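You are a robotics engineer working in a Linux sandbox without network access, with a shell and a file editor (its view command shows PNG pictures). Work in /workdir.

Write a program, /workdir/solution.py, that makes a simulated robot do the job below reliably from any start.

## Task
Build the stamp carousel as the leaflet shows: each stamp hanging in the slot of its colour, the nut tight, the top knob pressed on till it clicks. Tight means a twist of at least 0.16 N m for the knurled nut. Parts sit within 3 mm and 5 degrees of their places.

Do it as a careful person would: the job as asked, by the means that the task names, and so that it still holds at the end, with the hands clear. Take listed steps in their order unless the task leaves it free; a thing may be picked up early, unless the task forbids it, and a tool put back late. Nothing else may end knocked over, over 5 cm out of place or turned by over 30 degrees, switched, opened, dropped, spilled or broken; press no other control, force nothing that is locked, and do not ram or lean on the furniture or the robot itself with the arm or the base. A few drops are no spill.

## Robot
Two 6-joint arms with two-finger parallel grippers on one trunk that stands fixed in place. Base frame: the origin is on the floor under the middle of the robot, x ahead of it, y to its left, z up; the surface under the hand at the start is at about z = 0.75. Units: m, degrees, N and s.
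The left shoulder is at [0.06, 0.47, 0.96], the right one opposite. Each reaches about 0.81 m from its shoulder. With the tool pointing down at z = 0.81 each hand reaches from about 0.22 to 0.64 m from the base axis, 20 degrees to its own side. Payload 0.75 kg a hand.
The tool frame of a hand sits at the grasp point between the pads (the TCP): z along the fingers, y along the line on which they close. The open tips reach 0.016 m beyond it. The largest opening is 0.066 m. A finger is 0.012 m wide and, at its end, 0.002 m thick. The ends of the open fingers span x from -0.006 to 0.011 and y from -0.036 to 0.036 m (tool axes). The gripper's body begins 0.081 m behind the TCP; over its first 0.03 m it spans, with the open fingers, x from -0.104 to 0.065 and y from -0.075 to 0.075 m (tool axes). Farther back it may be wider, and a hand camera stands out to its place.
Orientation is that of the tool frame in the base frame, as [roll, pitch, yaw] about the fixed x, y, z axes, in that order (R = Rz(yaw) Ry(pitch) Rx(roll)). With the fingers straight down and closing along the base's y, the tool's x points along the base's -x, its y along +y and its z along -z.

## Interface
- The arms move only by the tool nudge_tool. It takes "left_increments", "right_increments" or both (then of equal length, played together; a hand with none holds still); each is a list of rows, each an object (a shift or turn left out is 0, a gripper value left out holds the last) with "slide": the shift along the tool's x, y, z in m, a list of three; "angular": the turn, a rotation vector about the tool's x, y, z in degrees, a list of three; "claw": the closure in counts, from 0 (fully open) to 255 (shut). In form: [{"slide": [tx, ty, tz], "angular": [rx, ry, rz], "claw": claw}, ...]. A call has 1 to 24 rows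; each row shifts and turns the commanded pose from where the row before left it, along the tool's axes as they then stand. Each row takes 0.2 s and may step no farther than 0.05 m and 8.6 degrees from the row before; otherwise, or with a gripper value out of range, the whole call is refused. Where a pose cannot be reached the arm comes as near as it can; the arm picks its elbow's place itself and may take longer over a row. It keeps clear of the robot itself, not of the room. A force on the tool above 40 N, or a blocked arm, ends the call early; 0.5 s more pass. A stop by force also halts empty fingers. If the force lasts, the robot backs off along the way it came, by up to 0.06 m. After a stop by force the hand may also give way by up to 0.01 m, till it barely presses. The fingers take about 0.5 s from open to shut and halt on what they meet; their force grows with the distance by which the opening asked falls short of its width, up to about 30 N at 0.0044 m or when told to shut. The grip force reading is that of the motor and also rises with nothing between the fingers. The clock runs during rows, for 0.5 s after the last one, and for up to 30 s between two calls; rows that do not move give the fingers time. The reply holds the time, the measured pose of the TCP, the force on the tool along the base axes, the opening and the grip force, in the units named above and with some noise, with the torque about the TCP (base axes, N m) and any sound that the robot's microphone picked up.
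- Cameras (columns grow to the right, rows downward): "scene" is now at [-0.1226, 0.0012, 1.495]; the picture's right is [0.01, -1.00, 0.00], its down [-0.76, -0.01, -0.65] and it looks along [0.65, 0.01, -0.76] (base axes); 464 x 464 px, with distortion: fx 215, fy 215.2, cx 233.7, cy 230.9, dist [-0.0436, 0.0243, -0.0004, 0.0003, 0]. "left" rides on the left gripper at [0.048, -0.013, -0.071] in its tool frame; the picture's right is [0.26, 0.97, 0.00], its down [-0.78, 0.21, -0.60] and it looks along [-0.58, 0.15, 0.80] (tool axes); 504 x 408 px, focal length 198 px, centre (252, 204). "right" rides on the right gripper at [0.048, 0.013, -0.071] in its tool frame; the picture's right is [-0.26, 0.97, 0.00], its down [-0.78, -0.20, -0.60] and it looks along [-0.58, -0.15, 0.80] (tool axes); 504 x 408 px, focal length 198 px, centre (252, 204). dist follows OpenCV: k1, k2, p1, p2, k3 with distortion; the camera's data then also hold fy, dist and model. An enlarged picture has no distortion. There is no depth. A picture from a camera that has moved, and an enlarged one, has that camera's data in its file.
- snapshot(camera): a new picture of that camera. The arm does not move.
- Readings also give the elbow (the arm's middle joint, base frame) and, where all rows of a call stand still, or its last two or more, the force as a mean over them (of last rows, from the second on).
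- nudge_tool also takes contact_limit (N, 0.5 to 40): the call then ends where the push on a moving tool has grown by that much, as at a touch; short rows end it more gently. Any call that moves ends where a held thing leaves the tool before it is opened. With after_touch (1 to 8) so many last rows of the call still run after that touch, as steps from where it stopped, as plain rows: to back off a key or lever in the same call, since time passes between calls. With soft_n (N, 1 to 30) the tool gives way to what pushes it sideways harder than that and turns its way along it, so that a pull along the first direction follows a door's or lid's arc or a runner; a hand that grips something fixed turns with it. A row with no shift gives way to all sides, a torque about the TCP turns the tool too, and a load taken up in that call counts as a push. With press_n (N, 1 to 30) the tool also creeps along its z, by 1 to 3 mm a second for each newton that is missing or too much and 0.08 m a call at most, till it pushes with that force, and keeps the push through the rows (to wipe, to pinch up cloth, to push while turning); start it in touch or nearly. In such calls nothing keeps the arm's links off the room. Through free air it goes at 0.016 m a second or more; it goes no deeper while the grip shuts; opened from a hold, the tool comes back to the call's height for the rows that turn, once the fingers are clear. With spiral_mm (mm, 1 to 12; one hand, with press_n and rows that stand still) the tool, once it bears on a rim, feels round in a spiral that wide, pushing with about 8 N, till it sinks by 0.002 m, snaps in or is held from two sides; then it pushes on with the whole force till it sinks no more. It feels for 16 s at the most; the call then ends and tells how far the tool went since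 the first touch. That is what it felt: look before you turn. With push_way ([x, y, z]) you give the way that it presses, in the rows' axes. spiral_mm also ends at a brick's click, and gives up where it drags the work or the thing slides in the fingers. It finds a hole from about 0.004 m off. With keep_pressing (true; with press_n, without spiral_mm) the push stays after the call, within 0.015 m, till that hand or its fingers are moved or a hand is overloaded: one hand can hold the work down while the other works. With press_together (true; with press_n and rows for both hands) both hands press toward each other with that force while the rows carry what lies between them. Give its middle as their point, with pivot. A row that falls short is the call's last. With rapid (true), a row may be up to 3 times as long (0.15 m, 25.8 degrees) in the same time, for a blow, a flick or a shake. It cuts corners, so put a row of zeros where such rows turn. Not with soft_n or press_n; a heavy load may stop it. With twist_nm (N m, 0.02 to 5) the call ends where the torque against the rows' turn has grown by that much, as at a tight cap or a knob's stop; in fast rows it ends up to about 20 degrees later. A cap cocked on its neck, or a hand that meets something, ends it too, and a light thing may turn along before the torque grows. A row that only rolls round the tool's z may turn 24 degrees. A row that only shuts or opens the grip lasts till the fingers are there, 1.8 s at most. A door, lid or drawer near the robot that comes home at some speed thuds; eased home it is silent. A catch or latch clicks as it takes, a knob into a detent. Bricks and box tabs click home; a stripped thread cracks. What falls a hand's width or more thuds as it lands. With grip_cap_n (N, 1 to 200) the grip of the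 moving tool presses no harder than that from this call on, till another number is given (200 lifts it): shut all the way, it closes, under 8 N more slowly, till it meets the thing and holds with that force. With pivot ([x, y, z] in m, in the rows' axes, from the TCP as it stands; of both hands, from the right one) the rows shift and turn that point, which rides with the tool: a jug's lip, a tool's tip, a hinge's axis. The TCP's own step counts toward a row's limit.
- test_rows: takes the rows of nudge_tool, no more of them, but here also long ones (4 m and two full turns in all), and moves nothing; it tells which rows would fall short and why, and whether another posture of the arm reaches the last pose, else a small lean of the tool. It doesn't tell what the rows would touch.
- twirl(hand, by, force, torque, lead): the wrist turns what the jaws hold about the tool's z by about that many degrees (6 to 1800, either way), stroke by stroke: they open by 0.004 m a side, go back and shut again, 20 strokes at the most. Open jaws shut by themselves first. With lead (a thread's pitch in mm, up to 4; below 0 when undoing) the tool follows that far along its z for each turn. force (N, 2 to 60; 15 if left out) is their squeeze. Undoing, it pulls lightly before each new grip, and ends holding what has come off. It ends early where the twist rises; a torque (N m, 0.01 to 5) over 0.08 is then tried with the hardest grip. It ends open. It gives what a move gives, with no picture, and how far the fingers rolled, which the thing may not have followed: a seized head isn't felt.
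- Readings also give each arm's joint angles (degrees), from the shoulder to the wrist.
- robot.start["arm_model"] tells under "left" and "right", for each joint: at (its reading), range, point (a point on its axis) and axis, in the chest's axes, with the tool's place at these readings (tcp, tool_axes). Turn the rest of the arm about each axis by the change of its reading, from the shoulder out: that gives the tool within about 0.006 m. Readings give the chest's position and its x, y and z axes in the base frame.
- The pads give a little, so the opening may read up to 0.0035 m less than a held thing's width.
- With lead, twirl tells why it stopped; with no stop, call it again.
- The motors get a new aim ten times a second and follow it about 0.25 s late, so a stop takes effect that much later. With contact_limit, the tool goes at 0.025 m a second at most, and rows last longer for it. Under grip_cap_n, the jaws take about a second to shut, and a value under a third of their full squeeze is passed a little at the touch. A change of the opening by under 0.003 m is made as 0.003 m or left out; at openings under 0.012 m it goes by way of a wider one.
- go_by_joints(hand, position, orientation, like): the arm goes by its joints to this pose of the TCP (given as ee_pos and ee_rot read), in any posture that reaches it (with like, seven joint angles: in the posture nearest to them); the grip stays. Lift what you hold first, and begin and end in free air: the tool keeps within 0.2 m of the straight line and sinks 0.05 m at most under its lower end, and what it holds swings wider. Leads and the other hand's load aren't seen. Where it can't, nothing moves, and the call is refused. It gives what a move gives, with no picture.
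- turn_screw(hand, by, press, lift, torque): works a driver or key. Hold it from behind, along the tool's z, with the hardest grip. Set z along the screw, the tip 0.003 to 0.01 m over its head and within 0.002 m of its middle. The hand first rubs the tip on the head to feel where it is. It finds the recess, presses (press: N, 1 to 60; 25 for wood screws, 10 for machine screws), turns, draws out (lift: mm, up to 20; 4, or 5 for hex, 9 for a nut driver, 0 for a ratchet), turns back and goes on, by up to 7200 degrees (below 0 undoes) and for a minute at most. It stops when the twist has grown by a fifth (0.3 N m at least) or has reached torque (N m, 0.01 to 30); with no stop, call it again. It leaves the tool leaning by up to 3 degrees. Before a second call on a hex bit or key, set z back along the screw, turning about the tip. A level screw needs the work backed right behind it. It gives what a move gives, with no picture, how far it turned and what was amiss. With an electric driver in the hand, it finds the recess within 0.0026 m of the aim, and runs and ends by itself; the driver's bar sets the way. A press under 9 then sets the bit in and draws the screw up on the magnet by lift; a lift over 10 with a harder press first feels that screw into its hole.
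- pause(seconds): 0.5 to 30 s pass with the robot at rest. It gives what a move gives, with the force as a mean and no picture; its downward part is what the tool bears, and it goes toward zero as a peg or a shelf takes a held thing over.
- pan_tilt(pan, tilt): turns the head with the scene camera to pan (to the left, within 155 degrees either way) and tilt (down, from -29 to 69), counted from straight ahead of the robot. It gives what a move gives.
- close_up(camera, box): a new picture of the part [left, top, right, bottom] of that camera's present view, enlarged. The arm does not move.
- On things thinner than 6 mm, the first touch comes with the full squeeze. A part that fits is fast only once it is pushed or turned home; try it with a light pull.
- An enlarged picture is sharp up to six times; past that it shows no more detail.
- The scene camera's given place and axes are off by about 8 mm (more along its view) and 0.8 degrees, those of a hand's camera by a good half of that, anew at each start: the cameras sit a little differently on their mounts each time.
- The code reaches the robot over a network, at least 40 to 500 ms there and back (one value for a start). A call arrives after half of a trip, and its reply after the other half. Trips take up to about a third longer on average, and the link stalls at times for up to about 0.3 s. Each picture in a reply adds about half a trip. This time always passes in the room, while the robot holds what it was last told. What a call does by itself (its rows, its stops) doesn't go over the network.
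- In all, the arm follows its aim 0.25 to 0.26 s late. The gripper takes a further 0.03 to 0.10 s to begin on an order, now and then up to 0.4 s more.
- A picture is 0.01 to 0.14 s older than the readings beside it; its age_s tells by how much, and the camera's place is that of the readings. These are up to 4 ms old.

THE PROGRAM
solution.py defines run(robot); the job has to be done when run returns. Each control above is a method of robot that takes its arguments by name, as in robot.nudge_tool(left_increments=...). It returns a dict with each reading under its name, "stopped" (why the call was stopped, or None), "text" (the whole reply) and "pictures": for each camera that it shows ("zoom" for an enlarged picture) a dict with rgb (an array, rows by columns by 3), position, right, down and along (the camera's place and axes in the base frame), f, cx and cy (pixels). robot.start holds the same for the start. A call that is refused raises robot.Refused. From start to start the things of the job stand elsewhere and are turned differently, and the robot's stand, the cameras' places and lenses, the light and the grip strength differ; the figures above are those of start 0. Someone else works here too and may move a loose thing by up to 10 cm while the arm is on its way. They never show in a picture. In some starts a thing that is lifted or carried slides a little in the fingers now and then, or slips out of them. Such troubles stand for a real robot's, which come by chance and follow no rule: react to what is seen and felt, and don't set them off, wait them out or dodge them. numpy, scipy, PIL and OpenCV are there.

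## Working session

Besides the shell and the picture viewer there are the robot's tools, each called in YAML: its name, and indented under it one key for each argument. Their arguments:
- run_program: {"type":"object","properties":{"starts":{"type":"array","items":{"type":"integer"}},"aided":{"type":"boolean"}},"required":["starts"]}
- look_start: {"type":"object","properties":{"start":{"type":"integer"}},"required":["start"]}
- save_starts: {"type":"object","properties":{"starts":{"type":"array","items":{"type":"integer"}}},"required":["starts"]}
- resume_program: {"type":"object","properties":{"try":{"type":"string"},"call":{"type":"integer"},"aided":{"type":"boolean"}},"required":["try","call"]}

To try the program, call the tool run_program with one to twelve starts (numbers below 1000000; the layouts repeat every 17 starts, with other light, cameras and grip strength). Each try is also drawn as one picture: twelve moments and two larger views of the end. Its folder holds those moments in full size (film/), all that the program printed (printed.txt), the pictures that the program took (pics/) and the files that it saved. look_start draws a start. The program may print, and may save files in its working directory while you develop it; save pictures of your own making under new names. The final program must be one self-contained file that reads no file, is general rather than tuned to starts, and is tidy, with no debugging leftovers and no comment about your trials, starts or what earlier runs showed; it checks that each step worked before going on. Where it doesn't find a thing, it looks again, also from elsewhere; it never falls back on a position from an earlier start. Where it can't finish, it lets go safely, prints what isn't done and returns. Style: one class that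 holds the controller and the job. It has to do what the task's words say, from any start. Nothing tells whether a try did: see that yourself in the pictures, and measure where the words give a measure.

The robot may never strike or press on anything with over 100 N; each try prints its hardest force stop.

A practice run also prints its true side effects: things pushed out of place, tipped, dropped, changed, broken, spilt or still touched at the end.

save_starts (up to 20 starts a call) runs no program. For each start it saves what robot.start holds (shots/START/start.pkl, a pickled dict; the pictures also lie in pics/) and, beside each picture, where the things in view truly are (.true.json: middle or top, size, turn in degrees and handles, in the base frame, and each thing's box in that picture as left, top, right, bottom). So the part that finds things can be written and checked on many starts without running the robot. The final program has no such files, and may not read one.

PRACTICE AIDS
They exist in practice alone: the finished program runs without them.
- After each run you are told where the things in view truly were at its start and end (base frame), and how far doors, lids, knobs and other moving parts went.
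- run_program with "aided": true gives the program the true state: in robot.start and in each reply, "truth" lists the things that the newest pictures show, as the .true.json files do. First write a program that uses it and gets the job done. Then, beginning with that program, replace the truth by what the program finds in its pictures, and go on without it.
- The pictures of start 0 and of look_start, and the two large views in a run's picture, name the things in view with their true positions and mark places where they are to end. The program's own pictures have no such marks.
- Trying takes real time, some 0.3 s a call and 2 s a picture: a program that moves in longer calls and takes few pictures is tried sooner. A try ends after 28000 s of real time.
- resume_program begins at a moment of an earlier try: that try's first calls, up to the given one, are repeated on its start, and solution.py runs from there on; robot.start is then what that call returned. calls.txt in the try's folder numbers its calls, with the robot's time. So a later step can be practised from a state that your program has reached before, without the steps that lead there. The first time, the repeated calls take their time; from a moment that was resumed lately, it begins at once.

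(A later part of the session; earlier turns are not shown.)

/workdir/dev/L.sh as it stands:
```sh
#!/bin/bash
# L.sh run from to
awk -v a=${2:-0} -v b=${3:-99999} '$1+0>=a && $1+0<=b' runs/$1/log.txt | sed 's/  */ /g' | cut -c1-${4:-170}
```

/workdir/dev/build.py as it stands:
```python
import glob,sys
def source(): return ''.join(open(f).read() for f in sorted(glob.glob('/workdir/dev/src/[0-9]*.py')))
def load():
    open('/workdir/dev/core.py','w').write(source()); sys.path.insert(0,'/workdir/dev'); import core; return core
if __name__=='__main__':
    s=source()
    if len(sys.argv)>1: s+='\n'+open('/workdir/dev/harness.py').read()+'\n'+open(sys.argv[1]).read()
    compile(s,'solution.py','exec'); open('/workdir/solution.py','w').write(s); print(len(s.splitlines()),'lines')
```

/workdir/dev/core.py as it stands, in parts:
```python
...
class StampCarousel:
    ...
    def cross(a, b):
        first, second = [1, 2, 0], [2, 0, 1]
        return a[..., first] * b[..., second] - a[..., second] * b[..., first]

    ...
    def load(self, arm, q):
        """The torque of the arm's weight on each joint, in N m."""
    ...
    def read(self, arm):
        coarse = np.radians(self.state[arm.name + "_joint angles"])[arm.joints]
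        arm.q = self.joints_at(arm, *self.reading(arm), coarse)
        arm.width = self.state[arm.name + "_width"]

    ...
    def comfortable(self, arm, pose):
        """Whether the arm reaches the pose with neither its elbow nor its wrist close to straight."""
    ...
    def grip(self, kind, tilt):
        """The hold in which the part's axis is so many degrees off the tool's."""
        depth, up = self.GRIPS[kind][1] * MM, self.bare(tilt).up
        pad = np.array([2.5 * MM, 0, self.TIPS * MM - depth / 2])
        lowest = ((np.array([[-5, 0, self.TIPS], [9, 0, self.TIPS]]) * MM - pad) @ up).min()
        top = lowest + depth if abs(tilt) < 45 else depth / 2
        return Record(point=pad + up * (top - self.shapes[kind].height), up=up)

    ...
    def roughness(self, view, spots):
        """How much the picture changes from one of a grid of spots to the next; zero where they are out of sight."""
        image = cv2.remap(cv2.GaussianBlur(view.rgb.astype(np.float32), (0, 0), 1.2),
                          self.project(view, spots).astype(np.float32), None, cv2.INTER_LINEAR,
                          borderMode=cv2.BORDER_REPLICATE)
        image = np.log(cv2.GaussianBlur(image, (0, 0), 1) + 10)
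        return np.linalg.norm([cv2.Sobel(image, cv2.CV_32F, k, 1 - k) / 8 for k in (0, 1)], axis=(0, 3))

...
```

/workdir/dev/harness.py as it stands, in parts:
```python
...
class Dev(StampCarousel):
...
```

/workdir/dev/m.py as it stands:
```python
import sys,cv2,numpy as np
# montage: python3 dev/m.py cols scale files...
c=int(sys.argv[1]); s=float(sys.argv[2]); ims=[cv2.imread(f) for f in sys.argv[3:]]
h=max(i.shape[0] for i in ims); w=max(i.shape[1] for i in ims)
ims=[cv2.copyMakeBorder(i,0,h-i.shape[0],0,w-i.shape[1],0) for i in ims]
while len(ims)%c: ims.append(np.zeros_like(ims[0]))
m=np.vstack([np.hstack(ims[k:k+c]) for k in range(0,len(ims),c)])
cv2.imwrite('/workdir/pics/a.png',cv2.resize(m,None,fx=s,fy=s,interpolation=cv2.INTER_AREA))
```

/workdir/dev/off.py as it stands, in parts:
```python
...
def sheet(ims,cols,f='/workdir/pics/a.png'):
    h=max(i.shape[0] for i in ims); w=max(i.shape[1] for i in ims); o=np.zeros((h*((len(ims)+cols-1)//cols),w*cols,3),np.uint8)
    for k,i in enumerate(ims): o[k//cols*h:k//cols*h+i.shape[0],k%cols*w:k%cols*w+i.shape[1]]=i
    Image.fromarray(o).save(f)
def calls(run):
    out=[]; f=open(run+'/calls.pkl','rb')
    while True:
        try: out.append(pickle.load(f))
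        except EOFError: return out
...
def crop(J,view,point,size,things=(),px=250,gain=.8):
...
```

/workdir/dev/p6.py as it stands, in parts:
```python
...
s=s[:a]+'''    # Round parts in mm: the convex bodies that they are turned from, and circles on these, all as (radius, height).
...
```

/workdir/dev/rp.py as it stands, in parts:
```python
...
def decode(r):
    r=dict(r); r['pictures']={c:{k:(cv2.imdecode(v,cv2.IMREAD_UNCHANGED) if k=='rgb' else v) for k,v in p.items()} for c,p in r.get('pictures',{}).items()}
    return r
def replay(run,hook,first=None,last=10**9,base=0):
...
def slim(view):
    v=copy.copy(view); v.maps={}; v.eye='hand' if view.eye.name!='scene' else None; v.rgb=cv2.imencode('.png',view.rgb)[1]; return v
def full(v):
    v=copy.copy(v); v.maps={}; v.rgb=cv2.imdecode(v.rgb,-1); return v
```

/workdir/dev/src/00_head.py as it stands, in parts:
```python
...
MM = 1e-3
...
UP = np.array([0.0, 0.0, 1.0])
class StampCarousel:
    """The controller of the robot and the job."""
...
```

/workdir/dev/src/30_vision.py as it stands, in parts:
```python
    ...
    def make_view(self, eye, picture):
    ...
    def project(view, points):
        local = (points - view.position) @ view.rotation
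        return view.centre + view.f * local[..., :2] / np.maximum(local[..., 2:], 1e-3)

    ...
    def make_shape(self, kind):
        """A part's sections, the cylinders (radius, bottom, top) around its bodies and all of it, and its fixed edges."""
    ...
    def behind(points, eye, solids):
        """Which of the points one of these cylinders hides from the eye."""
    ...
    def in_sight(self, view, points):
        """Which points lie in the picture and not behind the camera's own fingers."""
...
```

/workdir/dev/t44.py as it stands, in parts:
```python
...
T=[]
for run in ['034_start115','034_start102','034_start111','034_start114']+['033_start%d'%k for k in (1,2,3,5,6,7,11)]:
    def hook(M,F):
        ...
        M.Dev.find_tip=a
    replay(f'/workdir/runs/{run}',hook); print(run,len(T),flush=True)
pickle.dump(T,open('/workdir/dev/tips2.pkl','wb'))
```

```bash
cd /workdir; for s in 102 114; do echo; echo == $s; dev/L.sh 034_start$s 700 1300 120 | grep -E "confirm nut|twist|on_post nut|tip " | awk '/twist/{printf " %s",$3; next} {printf "\n%s",$0}' | sed -E 's/\[[^]]*\] yaw [-0-9.]*//' | cut -c1-200; done; dev/L.sh 034_start111 707 830 200 | grep -v -E "foot_stays|recover"| head -60
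```

```text
== 102

723 tip right 24 [493.4 -12.3 928.3] [-0.9 -0.3 0.4]
726 confirm nut q0.93 [ 0.7 -0. -0.6] 
751 on_post nut 7.5 q0.87 [-0.3 -0.8]
754 confirm nut q0.79 [-1.5 0.1 0.9]  -0.05 0.10 0.06 0.02
765 confirm nut q0.66 [ 0. -0.7 0.8]  0.11 0.10 0.03 0.02
777 confirm nut q0.68 [ 0.5 -2.5 0. ]  0.06 0.07 0.03 0.04
787 confirm nut q0.64 [-0.2 -0.3 -0.1]  0.11 0.09 0.03 0.08
797 confirm nut q0.66 [-0.1 -1.1 0.1]  -0.04 0.08 0.12 0.10
807 confirm nut q0.62 [ 0. -1.7 -0.2]  -0.07 0.09 0.12 0.01
817 confirm nut q0.63 [ 0.4 -1.1 0.1]  -0.01 0.11 0.14 0.06
827 confirm nut q0.64 [ 0.4 -1.2 0.2]  0.08 0.03 0.11 0.08
837 confirm nut q0.63 [-0.6 -0.4 0.1]  0.08 0.19 0.16 0.12 0.05
848 confirm nut q0.60 [ 0. -1. -0.1]  0.01 0.08 0.13 0.06
858 confirm nut q0.64 [ 0.3 -1. 0.1]  0.09 0.10 0.15 0.13 0.02
870 confirm nut q0.62 [ 0.2 -0.9 -0. ]  0.03 0.05 0.11 0.05
880 confirm nut q0.63 [ 0.3 -1.6 -0. ]  0.08 0.05 0.10 0.07
891 confirm nut q0.62 [ 0.1 -1.4 -0.1]  0.07 0.09 0.14 0.10
901 confirm nut q0.61 [-0.1 -0.7 -0.1]  0.09 0.07 0.08 0.02
912 confirm nut q0.55 [ 0.1 -1.5 0.2]  0.05 0.04 0.15 0.17 0.03
923 confirm nut q0.54 [-1.3 -1. 0.1]  0.05 0.08 0.11 0.07
933 confirm nut q0.54 [ 0.2 -1.6 -0.2]  0.06 0.05 0.12 0.10
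944 confirm nut q0.55 [-0.4 0.4 0.1]  0.13 0.06 0.15 0.15 0.03
960 confirm nut q0.51 [-0.3 -1.2 0.1]  0.07 0.04 0.10 0.08
970 confirm nut q0.53 [ 0.3 -0.8 -0.1]  0.11 0.17 0.15 0.07 0.10
981 confirm nut q0.51 [-0. -0.2 -0. ]  0.15 0.07 -0.03 0.05
991 confirm nut q0.51 [ 0.1 -0.4 0.1]  -0.01 0.09 0.16 0.10 -0.00
1002 confirm nut q0.53 [ 0.4 -1.2 -0.2]  0.08 0.11 0.13 -0.03
1012 confirm nut q0.52 [ 0.2 -0.8 0.1]  0.16 0.05 0.34 0.46
1027 tip right 20 [492.1 -36. 928.4] [-1.9 -1.4 0.5]

== 114

848 tip left 12 [566.3 170.9 928.9] [0. 0. 0.9]
894 tip left 13 [566.5 170.7 928.2] [ 0.2 -0.2 0.2]
900 confirm nut q0.77 [-0.2 0. -0.3] 
919 confirm nut q0.90 [-1.9 -1.4 -0.3] 
944 on_post nut 8.8 q0.70 [-0. -0.2]
947 confirm nut q0.80 [-0.9 0.6 0.3]  -0.02 0.04 -0.00 0.08
957 confirm nut q0.68 [-2.5 -1.2 0.3]  -0.03 0.06 0.04 0.07
967 confirm nut q0.66 [-2.5 -1.1 0.2]  0.04 0.04 0.02 -0.00
977 confirm nut q0.69 [-2. -1.1 0.1]  0.05 0.07 0.07 0.04
987 confirm nut q0.68 [-1.1 -0.8 0.1]  0.01 0.02 0.02 0.09
997 confirm nut q0.68 [-0.9 -0.2 -0.1]  0.01 0.06 0.08 0.07
1007 confirm nut q0.68 [-1.7 -1. -0. ]  -0.00 0.05 0.07 0.11
1017 confirm nut q0.66 [-0.8 -0.4 0.1]  0.04 0.05 0.04 0.03
1027 confirm nut q0.67 [-0.1 0.1 0.2]  0.01 0.05 0.01 0.11
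1037 confirm nut q0.66 [-0.9 -0.5 -0. ]  -0.01 0.06 0.10 0.06
1047 confirm nut q0.64 [-1.4 -0.3 -0.1]  0.05 -0.00 -0.01 0.08
1057 confirm nut q0.64 [-1. -0.6 0.1]  -0.00 -0.01 0.02 0.08
1067 confirm nut q0.65 [-1.6 -0.4 -0. ]  -0.02 0.02 -0.00 0.04
1078 confirm nut q0.68 [-0.9 -0.2 0.1]  0.04 0.05 0.01 0.07
1089 confirm nut q0.65 [-0.3 -0.3 -0.1]  0.05 0.05 0.02 0.07
1099 confirm nut q0.62 [-0.8 -0.2 0.1]  0.03 0.03 0.06 0.05
1109 confirm nut q0.64 [-0.9 -0.3 -0. ]  0.03 -0.01 0.03 0.01
1121 confirm nut q0.66 [-1.2 -0.3 -0. ]  -0.00 0.09 0.06 0.03
1131 confirm nut q0.63 [-1.8 -0.1 -0. ]  0.02 0.02 0.07 0.11
1141 confirm nut q0.64 [-1.2 -0.6 0. ]  -0.02 0.09 0.11 0.06
1151 confirm nut q0.61 [-1.7 -0.4 -0. ]  -0.06 0.05 0.02 0.04
1162 confirm nut q0.68 [-0.6 -0. -0. ]  0.03 0.06 0.06 0.10
1172 confirm nut q0.62 [-1.6 -0.4 -0.1]  -0.02 0.02 0.02 0.06
1182 confirm nut q0.62 [-0.2 0.1 0.1]  0.00 0.04 -0.00 -0.01
1192 confirm nut q0.64 [-0.8 -0.7 0. ]  0.00 0.28 0.31
1206 tip left 8 [537.7 160.5 928.2] [-0.9 0.6 0.1]
707 tip left 12 [508.1 90.7 928.1] [ 0.1 -0.3 0.2]
707 >shift_aside washer left 12
707 >free_spot washer 0.04
709 <free_spot [352.1 30. 752. ]
709 PICK right washer 1 [ 504.9 -348.8 748.6]
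712 confirm washer q0.98 [-0.1 -0.2 0.1] [-0. 0.] yaw 0.0
714 settle [ 1.5 -0.2 -0.5] -> [ 0.1 -0.3 0.1] 1
715 move [ 504.8 -349. 748.7] [-0.4 -0.1 -5.1] F [-3. -1.8 12.8]
717 move [ 504.8 -349. 759.2] [-1.1 -1. -0.6] F [ 9.7 1.9 -6.6]
717 TROUBLE the fingers do not get hold of the washer | thread:1615 bring:1598 fetch:1502 shift_aside:1495 pick:1984 pick:1311 grasp:1347
719 move [ 506.6 -348.1 821.1] [-0.7 -0.5 -0.2] F [-3.3 -1. -7.5]
726 tip left 12 [507.9 90.8 928.2] [-0.2 0.2 0.3]
726 >shift_aside washer left 12
726 >free_spot washer 0.04
728 <free_spot [351.9 30. 752. ]
728 PICK right washer 1 [ 504.8 -349. 748.7]
731 confirm washer q0.97 [-0.1 0.1 -0. ] [-0. 0.] yaw 0.0
732 settle [ 1.4 0.3 -0. ] -> [ 1.4 0.3 -0. ] 0
733 move [ 504.7 -348.9 748.6] [-0.9 -0.7 -4.9] F [ 3.3 0.7 11.2]
739 settle [-0.9 -0.7 -4.9] -> [-1.8 -0.6 -4.9] 6
741 move [ 504.7 -348.9 759.1] [-1.3 -0.2 -0.3] F [-4.1 -1.2 -7. ]
741 TROUBLE the fingers do not get hold of the washer | thread:1615 bring:1598 fetch:1502 shift_aside:1495 pick:1984 pick:1311 grasp:1347
743 move [ 508.9 -349.4 820.6] [-0.1 -0.5 0. ] F [-3.4 -1.3 -8.7]
750 tip left 12 [508.5 90.4 927.7] [ 0.6 -0.4 -0.2]
750 >shift_aside washer left 12
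750 >free_spot washer 0.04
752 <free_spot [412.5 -66. 752. ]
752 PICK right washer 0 [ 504.7 -348.9 748.6]
755 confirm washer q0.98 [-0.2 -0.1 0.2] [-0. 0.] yaw 0.0
756 settle [1.1 0.6 0.8] -> [1.1 0.6 0.8] 0
757 move [ 504.5 -349.1 748.8] [-1. 0.4 -5. ] F [-10. -1.9 14.1]
763 settle [-1. 0.4 -5. ] -> [-1.9 -0. -4.8] 6
765 move [ 504.5 -349.1 759.3] [-0.2 -1.8 -0.3] F [-1.9 -1.1 -6.9]
765 TROUBLE the fingers do not get hold of the washer | thread:1615 bring:1598 fetch:1502 shift_aside:1495 pick:1984 pick:1311 grasp:1347
767 move [ 507.2 -345.7 821.4] [ 0.5 -0.5 0.2] F [-1.6 -0.5 -7.8]
774 tip left 12 [508.3 90.8 928.3] [-0.2 0.3 0.4]
774 >shift_aside washer left 12
774 >free_spot washer 0.04
776 <free_spot [352.3 30. 752. ]
776 PICK right washer 1 [ 504.5 -349.1 748.8]
780 confirm washer q0.98 [ 0.3 0.1 -0. ] [-0. 0.] yaw 0.0
783 confirm washer q0.99 [-0. -0.1 0.2] [-0. 0.] yaw 0.0
784 settle [ 0.6 0.2 -0.2] -> [ 0.6 0.2 -0.2] 0
785 move [ 504.8 -349.1 749. ] [0.5 0.3 0. ] F [4.1 1. 4.9]
785 settle [0.5 0.3 0. ] -> [0.5 0.3 0. ] 0
787 move [ 504.2 -349.2 769. ] [-1.2 -0.3 -1.5] F [-2.9 0.4 -7.5]
788 hold right washer q0.88 w22.4 [ 3.2 0.4 20.8] d [0.8 0.4 0.6] [-0. -0.7 -0. ]
788 >put_down right [352.3 30. ]
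791 hold right washer q0.84 w22.4 [ 3.2 0.4 20.9] d [-0. -0. 0.1] [-0. -0.2 -0. ]
792 move [352.3 30. 749.5] [0.6 0.1 0. ] F [4.6 6.7 4.3]
795 move [351.5 29.9 775.3] [-0.6 -0.2 -1.1] F [ 2.5 4.4 -6. ]
795 PICK left washer 12 [351.4 29.9 750. ]
801 confirm washer q0.98 [ 1.1 -1. -0.1] [0. 0.] yaw 0.0
802 settle [ 0.3 -0.6 0.8] -> [ 0.3 -0.6 0.8] 0
803 move [352.6 28.9 749.9] [-0.3 -0.2 0.2] F [-6.4 9. 4.6]
803 settle [-0.3 -0.2 0.2] -> [-0.3 -0.2 0.2] 0
805 move [353. 28.7 769.9] [-0.1 -0.6 -0.8] F [-0.8 1. -8.2]
806 hold left washer q0.81 w22.7 [ 2.8 0.3 22.1] d [-1. 0.3 0.7] [-0. -0.6 0. ]
806 >enter left [508.3 90.8 928.3] 0.007
810 hold left washer q0.53 w22.7 [ 2.7 0.3 22.4] d [-0.1 -0. 0.3] [-0. 0.1 0. ]
```

```bash
cd /workdir; d=runs/034_start111/dbg; e=runs/034_start110/dbg; ls $e | awk -F_ '$1>=222 && $1<=345' | tr '\n' ' '; python3 dev/m.py 4 0.72 $d/0712_confirm0_washer.jpg $d/0731_confirm0_washer.jpg $d/0755_confirm0_washer.jpg $d/0783_confirm0_washer.jpg $e/0153_inspect0_red.jpg $e/0225_inspect0_long_sleeve.jpg $e/0325_inspect0_black.jpg $e/0340_hold_black.jpg $e/0381_inspect0_black.jpg $e/0685_inspect0_short_sleeve.jpg $e/0863_hold_short_sleeve.jpg $(ls $e/*_end.jpg)
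```

```text
0225_inspect0_long_sleeve.jpg 0225_inspect1_long_sleeve.jpg 0232_confirm0_long_sleeve.jpg 0246_confirm0_long_sleeve.jpg 0260_confirm0_long_sleeve.jpg 0275_confirm0_long_sleeve.jpg 0287_confirm0_black.jpg 0292_hold_black.jpg 0307_inspect0_black.jpg 0307_inspect1_black.jpg 0325_inspect0_black.jpg 0325_inspect1_black.jpg 0331_confirm0_black.jpg 0337_hold_black.jpg 0340_hold_black.jpg 
```

View /workdir/pics/a.png

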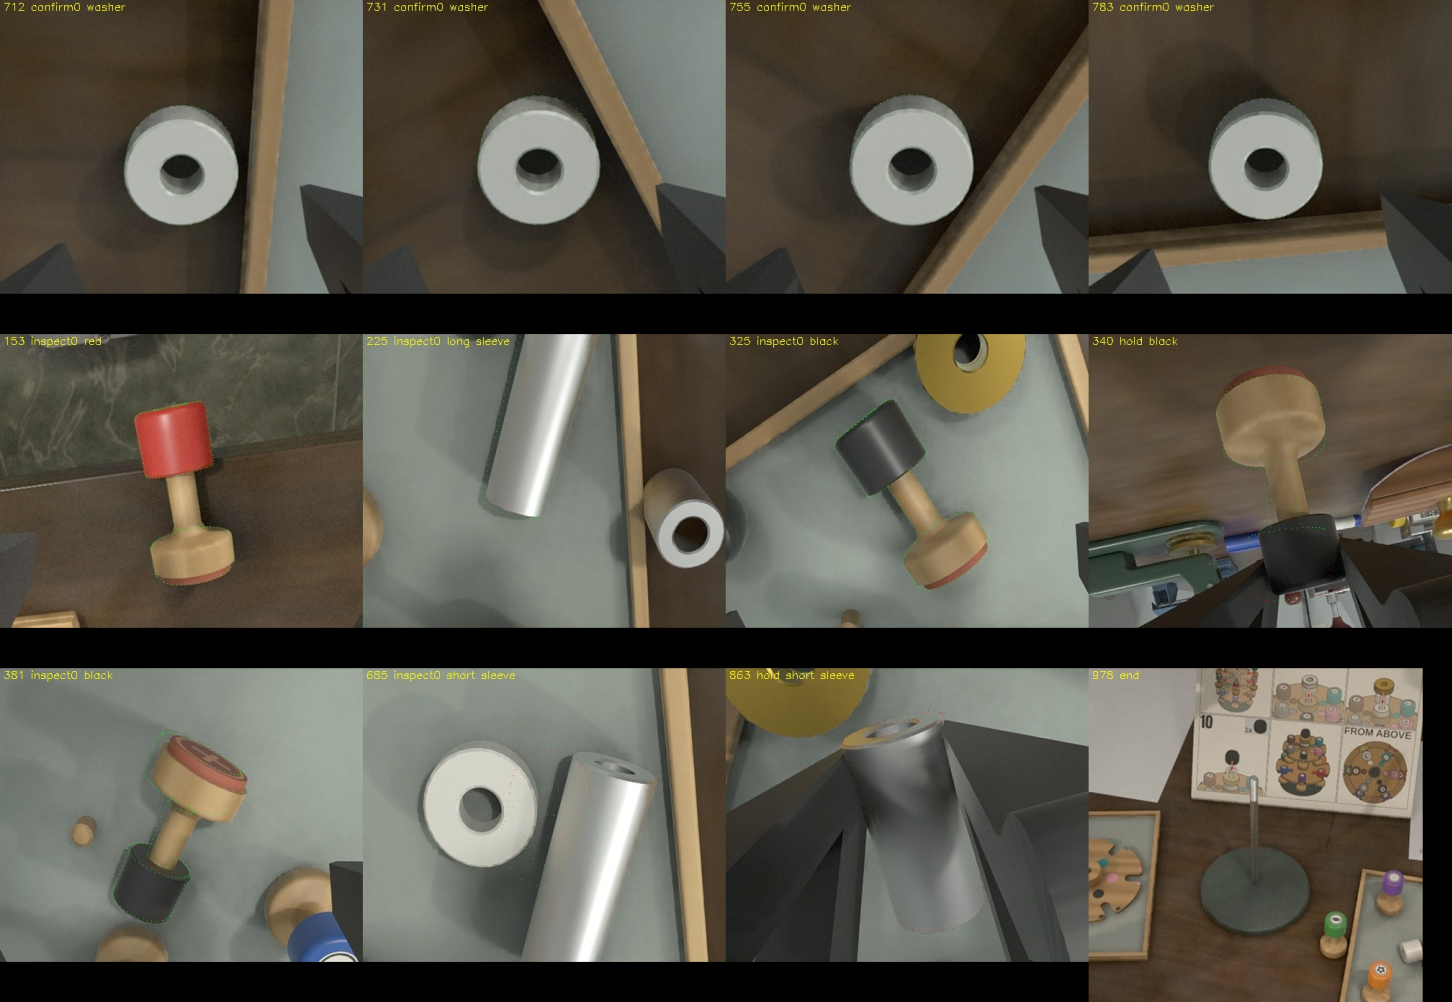

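```bash
cd /workdir/dev; cat > t47.py <<'E'
from rp import *
T=[]
for run in ['034_start102','034_start111','034_start114']+['033_start%d'%k for k in (3,7)]:
    def hook(M,F):
        bt=M.Dev.best_turn
        def a(s,arm,thing,tilt,view=None):
            r=bt(s,arm,thing,tilt,view)
            if view: T.append((run,F.n,copy.deepcopy({k:v for k,v in vars(arm).items() if k!='lens'}),copy.deepcopy(thing),tilt,copy.deepcopy(s.things),slim(view),r,s.back))
            return r
        M.Dev.best_turn=a
    replay(f'/workdir/runs/{run}',hook,first=640 if '034' in run else 600); print(run,len(T),flush=True)
pickle.dump(T,open('/workdir/dev/turns.pkl','wb'))
E
OMP_NUM_THREADS=1 timeout 570 python3 t47.py 2>&1 | grep -v -E "^(Trouble|The carousel|Not done)"
cat > t48.py <<'E'
from off import *
from rp import full
T=pickle.load(open('turns.pkl','rb'))
J=StampCarousel.__new__(StampCarousel); J.shapes={k:J.make_shape(k) for k in J.PARTS}; J.head=None; J.studied=[]; J.failed_grasps=[]
ims=[]
for run,n,arm,thing,tilt,th,view,r,J.back in T:
    arm=Record(**arm); view=full(view); J.things=th
    hold, radius = J.grip(thing.kind, tilt), J.shapes[thing.kind].radius
    grid = J.grid(radius + 0.02, MM); spots = thing.position + UP * 6 * MM + grid; flat = spots.reshape(-1, 3)
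    hidden = ~J.in_sight(view, flat) | J.behind(flat - thing.position, view.position - thing.position, J.shapes[thing.kind].bulk)
    rough = J.roughness(view, spots) * (cv2.dilate(hidden.reshape(spots.shape[:2]) * 1.0, np.ones((5, 5))) == 0)
    out=[]
    for turn in (0, 30, -30, 60, -60, 85, -85):
        pose = J.pose(arm, thing.position, hold, turn)
        along = np.abs(grid @ pose.rotation[:, 1]) - radius
        under = (along > 0) & (along < 0.014) & (np.abs(grid @ J.cross(pose.rotation[:, 1], UP)) < 0.008)
        out.append('%d:%.1f%s'%(turn,np.mean(rough[under]**2)**.5/.01,'' if J.comfortable(arm,pose) else '!'))
    print(run[4:],n,thing.name,r[0],*out)
    im=crop(J,view,thing.position,.035,[],px=190); cv2.putText(im,'%s %d'%(run[9:],n),(2,12),0,.45,(255,255,0)); ims.append(im)
sheet(ims,8)
E
OMP_NUM_THREADS=1 python3 t48.py
```

```text
034_start102 3
034_start111 12
034_start114 18
033_start3 24
033_start7 25
start102 665 washer 0 0:7.5! 30:7.0! -30:7.2! 60:13.1 -60:9.9 85:13.4 -85:13.2
start102 726 nut 0 0:3.6! 30:3.9! -30:6.2! 60:4.3 -60:6.0 85:4.1 -85:4.5
start102 1030 knob 30 0:3.6! 30:5.8 -30:3.9 60:3.3 -60:3.3 85:3.2 -85:3.2
start111 712 washer 0 0:22.9 30:27.3 -30:22.3 60:18.6 -60:23.7 85:16.4 -85:18.4
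start111 731 washer -30 0:21.6 30:28.0 -30:21.3 60:19.1 -60:21.2 85:15.3 -85:15.5
start111 755 washer 30 0:18.7 30:21.3 -30:19.2 60:16.5 -60:20.7 85:15.5 -85:17.0
start111 780 washer 85 0:23.6 30:26.9 -30:23.8 60:14.1 -60:23.0 85:10.8 -85:11.4
start111 801 washer -60 0:8.4 30:11.9 -30:7.5 60:13.1 -60:6.1 85:9.5 -85:7.8
start111 834 nut 0 0:8.4 30:19.1 -30:6.9 60:22.3 -60:13.1 85:21.3 -85:19.8
start111 852 nut 0 0:2.9 30:2.1! -30:3.8! 60:3.6! -60:4.1! 85:4.2! -85:3.9!
start111 1229 knob 30 0:4.8 30:3.7 -30:7.3 60:3.0 -60:4.8 85:2.2 -85:2.2
start111 1248 knob 0 0:2.4 30:2.0! -30:2.6! 60:2.5! -60:2.8! 85:3.3! -85:3.3!
start114 854 washer 0 0:3.3 30:3.5! -30:4.3! 60:2.8! -60:4.6! 85:3.0! -85:3.6!
start114 871 washer 0 0:2.7 30:3.3! -30:5.4! 60:4.1! -60:6.0! 85:5.2! -85:5.6!
start114 900 nut 0 0:7.5 30:15.2 -30:7.3 60:9.0 -60:16.0 85:16.0 -85:19.4
start114 919 nut 0 0:3.7 30:3.3! -30:4.8! 60:4.1! -60:5.3! 85:6.6! -85:6.8!
start114 1212 knob 85 0:16.3 30:24.3 -30:9.4 60:12.1 -60:7.1 85:5.2 -85:4.8
start114 1233 knob 0 0:2.1 30:2.7! -30:3.0! 60:5.2! -60:3.2! 85:5.8! -85:5.4!
start3 885 washer 0 0:21.2 30:16.5 -30:17.6 60:15.0 -60:16.1 85:17.9 -85:18.5
start3 911 washer -30 0:21.3 30:18.4 -30:16.9 60:16.1 -60:15.9 85:17.6 -85:17.8
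start3 928 washer 30 0:5.9 30:3.3! -30:6.4! 60:3.7! -60:4.0! 85:4.0! -85:3.9!
start3 970 nut 30 0:4.2 30:3.3 -30:4.4 60:4.4 -60:3.6 85:3.9 -85:3.6
start3 989 nut 0 0:2.2 30:2.0! -30:5.7! 60:3.7! -60:4.2! 85:3.8! -85:3.0!
start3 1370 knob 0 0:16.8! 30:15.4! -30:10.1! 60:4.4! -60:4.3! 85:5.0! -85:4.8!
start7 636 washer 30 0:4.1! 30:3.7! -30:6.0! 60:4.8! -60:6.3! 85:5.8! -85:5.9!
```

View /workdir/pics/a.png

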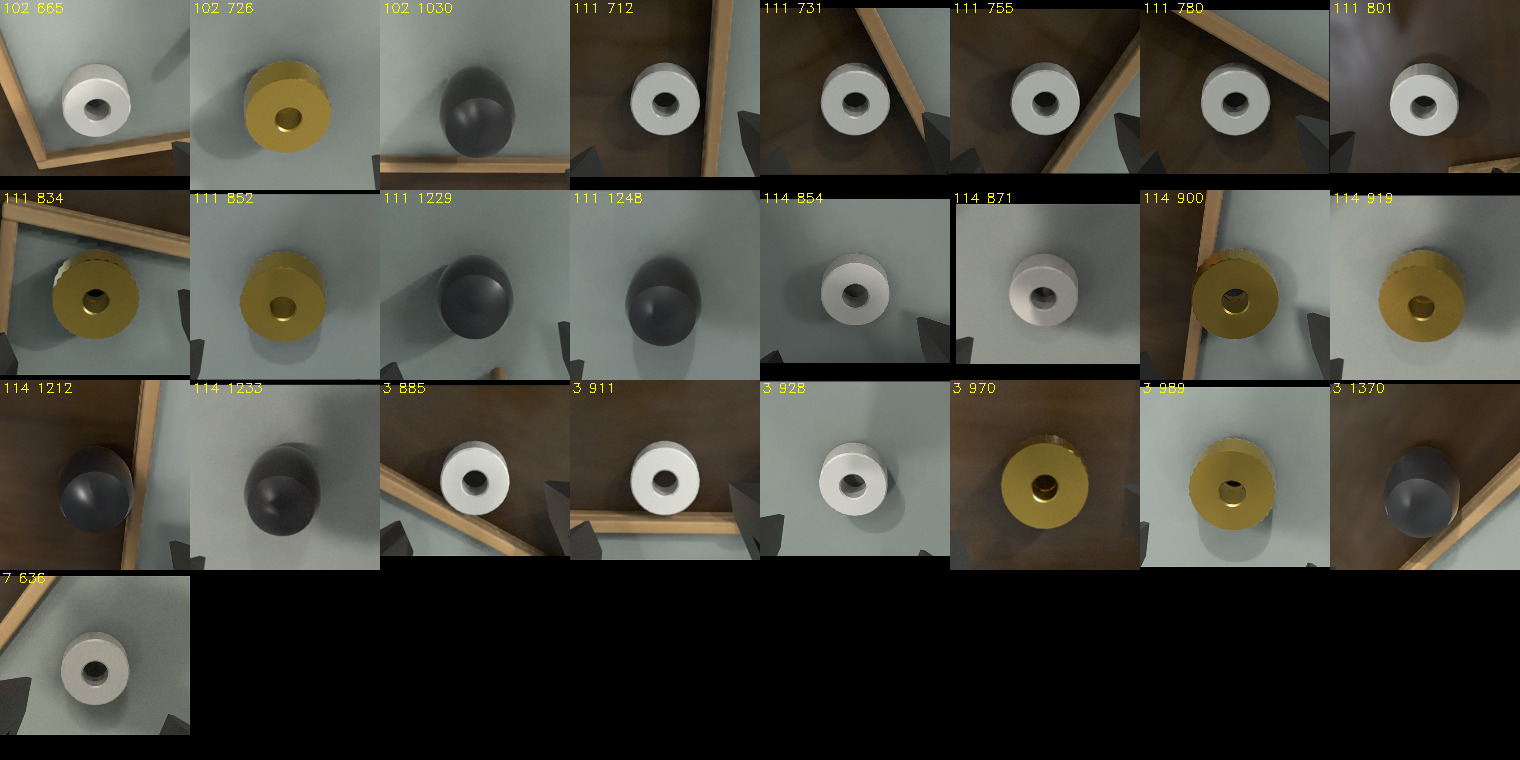

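```bash
cd /workdir; ls shots | tr '\n' ' '; ls shots/0 shots/0/pics; python3 - <<'E'
import json,glob
for s in range(17):
    seen={}
    for f in glob.glob(f'shots/{s}/pics/*.true.json')+glob.glob(f'shots/{s}/*.true.json'):
        d=json.load(open(f))
        L=d if isinstance(d,list) else d.get('things',d)
        for t in L:
            if 'tray' in str(t.get('name','')): seen[str(t.get('centre'))]={k:v for k,v in t.items() if k not in('box',)}
    for t in seen.values(): print(s,t)
E
```

```text
0 1 10 11 12 13 14 15 16 2 3 4 5 6 7 8 9 shots/0:
pics
start.pkl

shots/0/pics:
000_left.json
000_left.png
000_left.true.json
000_right.json
000_right.png
000_right.true.json
000_scene.json
000_scene.png
000_scene.true.json
```

```bash
cd /workdir; head -c 1500 shots/0/pics/000_scene.true.json; echo; python3 - <<'E'
import json,glob,collections
c=collections.Counter()
for s in range(17):
    for f in glob.glob(f'shots/{s}/pics/*.true.json'):
        d=json.load(open(f))
        L=d if isinstance(d,list) else d.get('things',d)
        for t in L: c[(t.get('what') or t.get('name') or t.get('kind'),str(t.get('size')))]+=1
for k,v in sorted(c.items(),key=str): print(k,v)
E
python3 dev/m.py 4 0.8 $(for s in 0 1 2 3 4 5 6 7 8 9 10 11; do echo shots/$s/pics/000_scene.png; done)
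```

```text
{"time_s": 0.0, "things": [{"name": "carousel foot", "centre": [0.494, -0.01, 0.839], "size": [0.122, 0.122, 0.178], "yaw": -68.0, "tilt": 0, "foot_top_z": [0.75, 0.928], "box": [225, 220, 252, 247]}, {"name": "short sleeve", "centre": [0.375, -0.424, 0.773], "size": [0.018, 0.018, 0.037], "yaw": 49.0, "tilt": 0, "foot_top_z": [0.755, 0.792], "box": [337, 252, 346, 261]}, {"name": "large slotted disc", "centre": [0.472, 0.395, 0.764], "size": [0.149, 0.152, 0.019], "yaw": -88.0, "tilt": 0, "foot_top_z": [0.755, 0.774], "box": [128, 225, 164, 252]}, {"name": "knob stamp", "centre": [0.428, -0.317, 0.781], "size": [0.028, 0.028, 0.052], "yaw": -70.0, "tilt": 0, "foot_top_z": [0.755, 0.807], "box": [307, 239, 317, 251]}, {"name": "knob stamp", "centre": [0.381, -0.13, 0.781], "size": [0.028, 0.028, 0.052], "yaw": -174.0, "tilt": 0, "foot_top_z": [0.755, 0.807], "box": [264, 248, 272, 260]}, {"name": "knob stamp", "centre": [0.513, -0.257, 0.781], "size": [0.028, 0.028, 0.052], "yaw": -16.0, "tilt": 0, "foot_top_z": [0.755, 0.807], "box": [290, 223, 298, 235]}, {"name": "knob stamp", "centre": [0.458, -0.412, 0.781], "size": [0.028, 0.028, 0.052], "yaw": 74.0, "tilt": 0, "foot_top_z": [0.755, 0.807], "box": [328, 233, 338, 245]}, {"name": "knob stamp", "centre": [0.397, -0.264, 0.781], "size": [0.028, 0.028, 0.052], "yaw": -150.0, "tilt": 0, "foot_top_z": [0.755, 0.807], "box": [297, 245, 306, 257]}, {"name": "knob stamp", "centre": [0.525, -0.138, 0.781], "size": [0.028, 0.028, 
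('carousel foot', '[0.122, 0.122, 0.178]') 51
('knob stamp', '[0.028, 0.028, 0.052]') 561
('large slotted disc', '[0.149, 0.152, 0.019]') 51
('long sleeve', '[0.018, 0.018, 0.051]') 51
('short sleeve', '[0.018, 0.018, 0.037]') 51
('small slotted disc', '[0.119, 0.121, 0.019]') 51
```

View /workdir/pics/a.png

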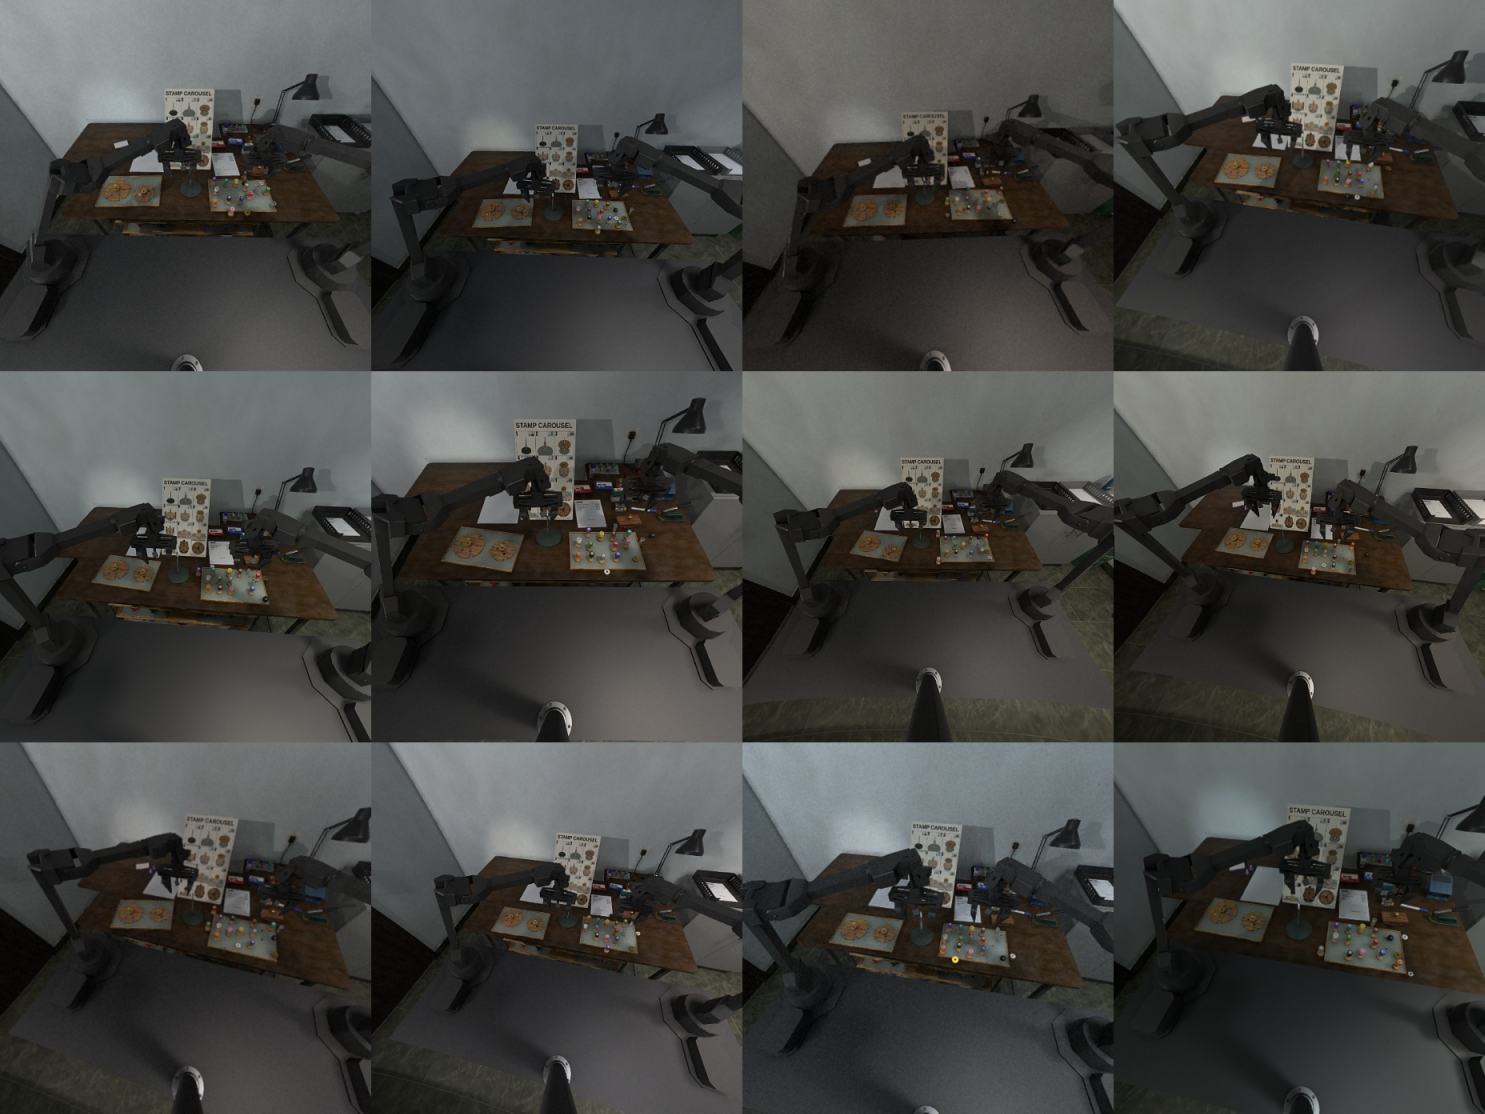

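```bash
cd /workdir/dev; cat > t49.py <<'E'
from off import *
import os
S=[]
for run in ['034_start%d'%k for k in (102,111,114,115,110,112)]+['033_start%d'%k for k in (1,2,3,4,5,6,7,11)]:
    run='/workdir/runs/'+run; st=sorted(glob.glob(run+'/state_*.pkl'))
    if not st: continue
    n=int(st[0][-8:-4]); f=open(run+'/calls.pkl','rb'); L=[pickle.load(f) for _ in range(n+1)]
    J=StampCarousel(Record(start=decode(L[0][2]),Refused=OSError)); d=pickle.load(open(st[0],'rb'))
    for a,b in zip(J.arms+[J.head],d['arms']+[d['head']]): a.errors=b.errors
    J.things=d['things']; V=[]
    for i,(nm,kw,r) in enumerate(L[1:]):
        if 'left_ee_pos' in r: J.state=r; [J.read(a) for a in J.arms]
        if nm in('snapshot','close_up') and 'refused' not in r and i<76:
            v=J.make_view({'left':J.left,'right':J.right,'scene':J.head}[kw['camera']],list(decode(r)['pictures'].values())[0]); v.n=i; V.append(v)
    from rp import slim
    S.append((run[14:],J.things,[slim(v) for v in V])); print(run,len(V))
pickle.dump(S,open('surveys.pkl','wb'))
E
OMP_NUM_THREADS=1 python3 t49.py; cat > t50.py <<'E'
from off import *
from rp import full
S=pickle.load(open('surveys.pkl','rb'))
J=StampCarousel.__new__(StampCarousel); J.shapes={k:J.make_shape(k) for k in J.PARTS}; J.head=None; J.studied=[]
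def top(V,z,x0=.22,x1=.66,y0=-.55,y1=.65,s=.0008):
    X,Y=np.meshgrid(np.arange(x1,x0,-s),np.arange(y1,y0,-s),indexing='ij'); P=np.stack([X,Y,0*X+z],-1); out=np.zeros((*X.shape,3),np.uint8); best=np.full(X.shape,1e9)
    for v in V:
        px=J.project(v,P).astype(np.float32); d=np.abs(px-np.array(v.rgb.shape[1::-1])/2).max(-1); ok=(d<best)&(d<230)
        out[ok]=cv2.remap(v.rgb,px-.5,None,cv2.INTER_CUBIC)[ok]; best[ok]=d[ok]
    return (255*(out/255.)**.7).astype(np.uint8)
ims=[top([full(v) for v in V if v.eye is None],.765) for run,th,V in S[1:3]]
sheet(ims,1)
E
OMP_NUM_THREADS=1 python3 t50.py
```

```text
/workdir/runs/034_start102 48
/workdir/runs/034_start111 48
/workdir/runs/034_start114 48
/workdir/runs/034_start115 48
/workdir/runs/034_start110 48
/workdir/runs/034_start112 48
/workdir/runs/033_start1 48
/workdir/runs/033_start2 48
/workdir/runs/033_start3 49
/workdir/runs/033_start5 49
/workdir/runs/033_start6 49
/workdir/runs/033_start7 48
/workdir/runs/033_start11 48
```

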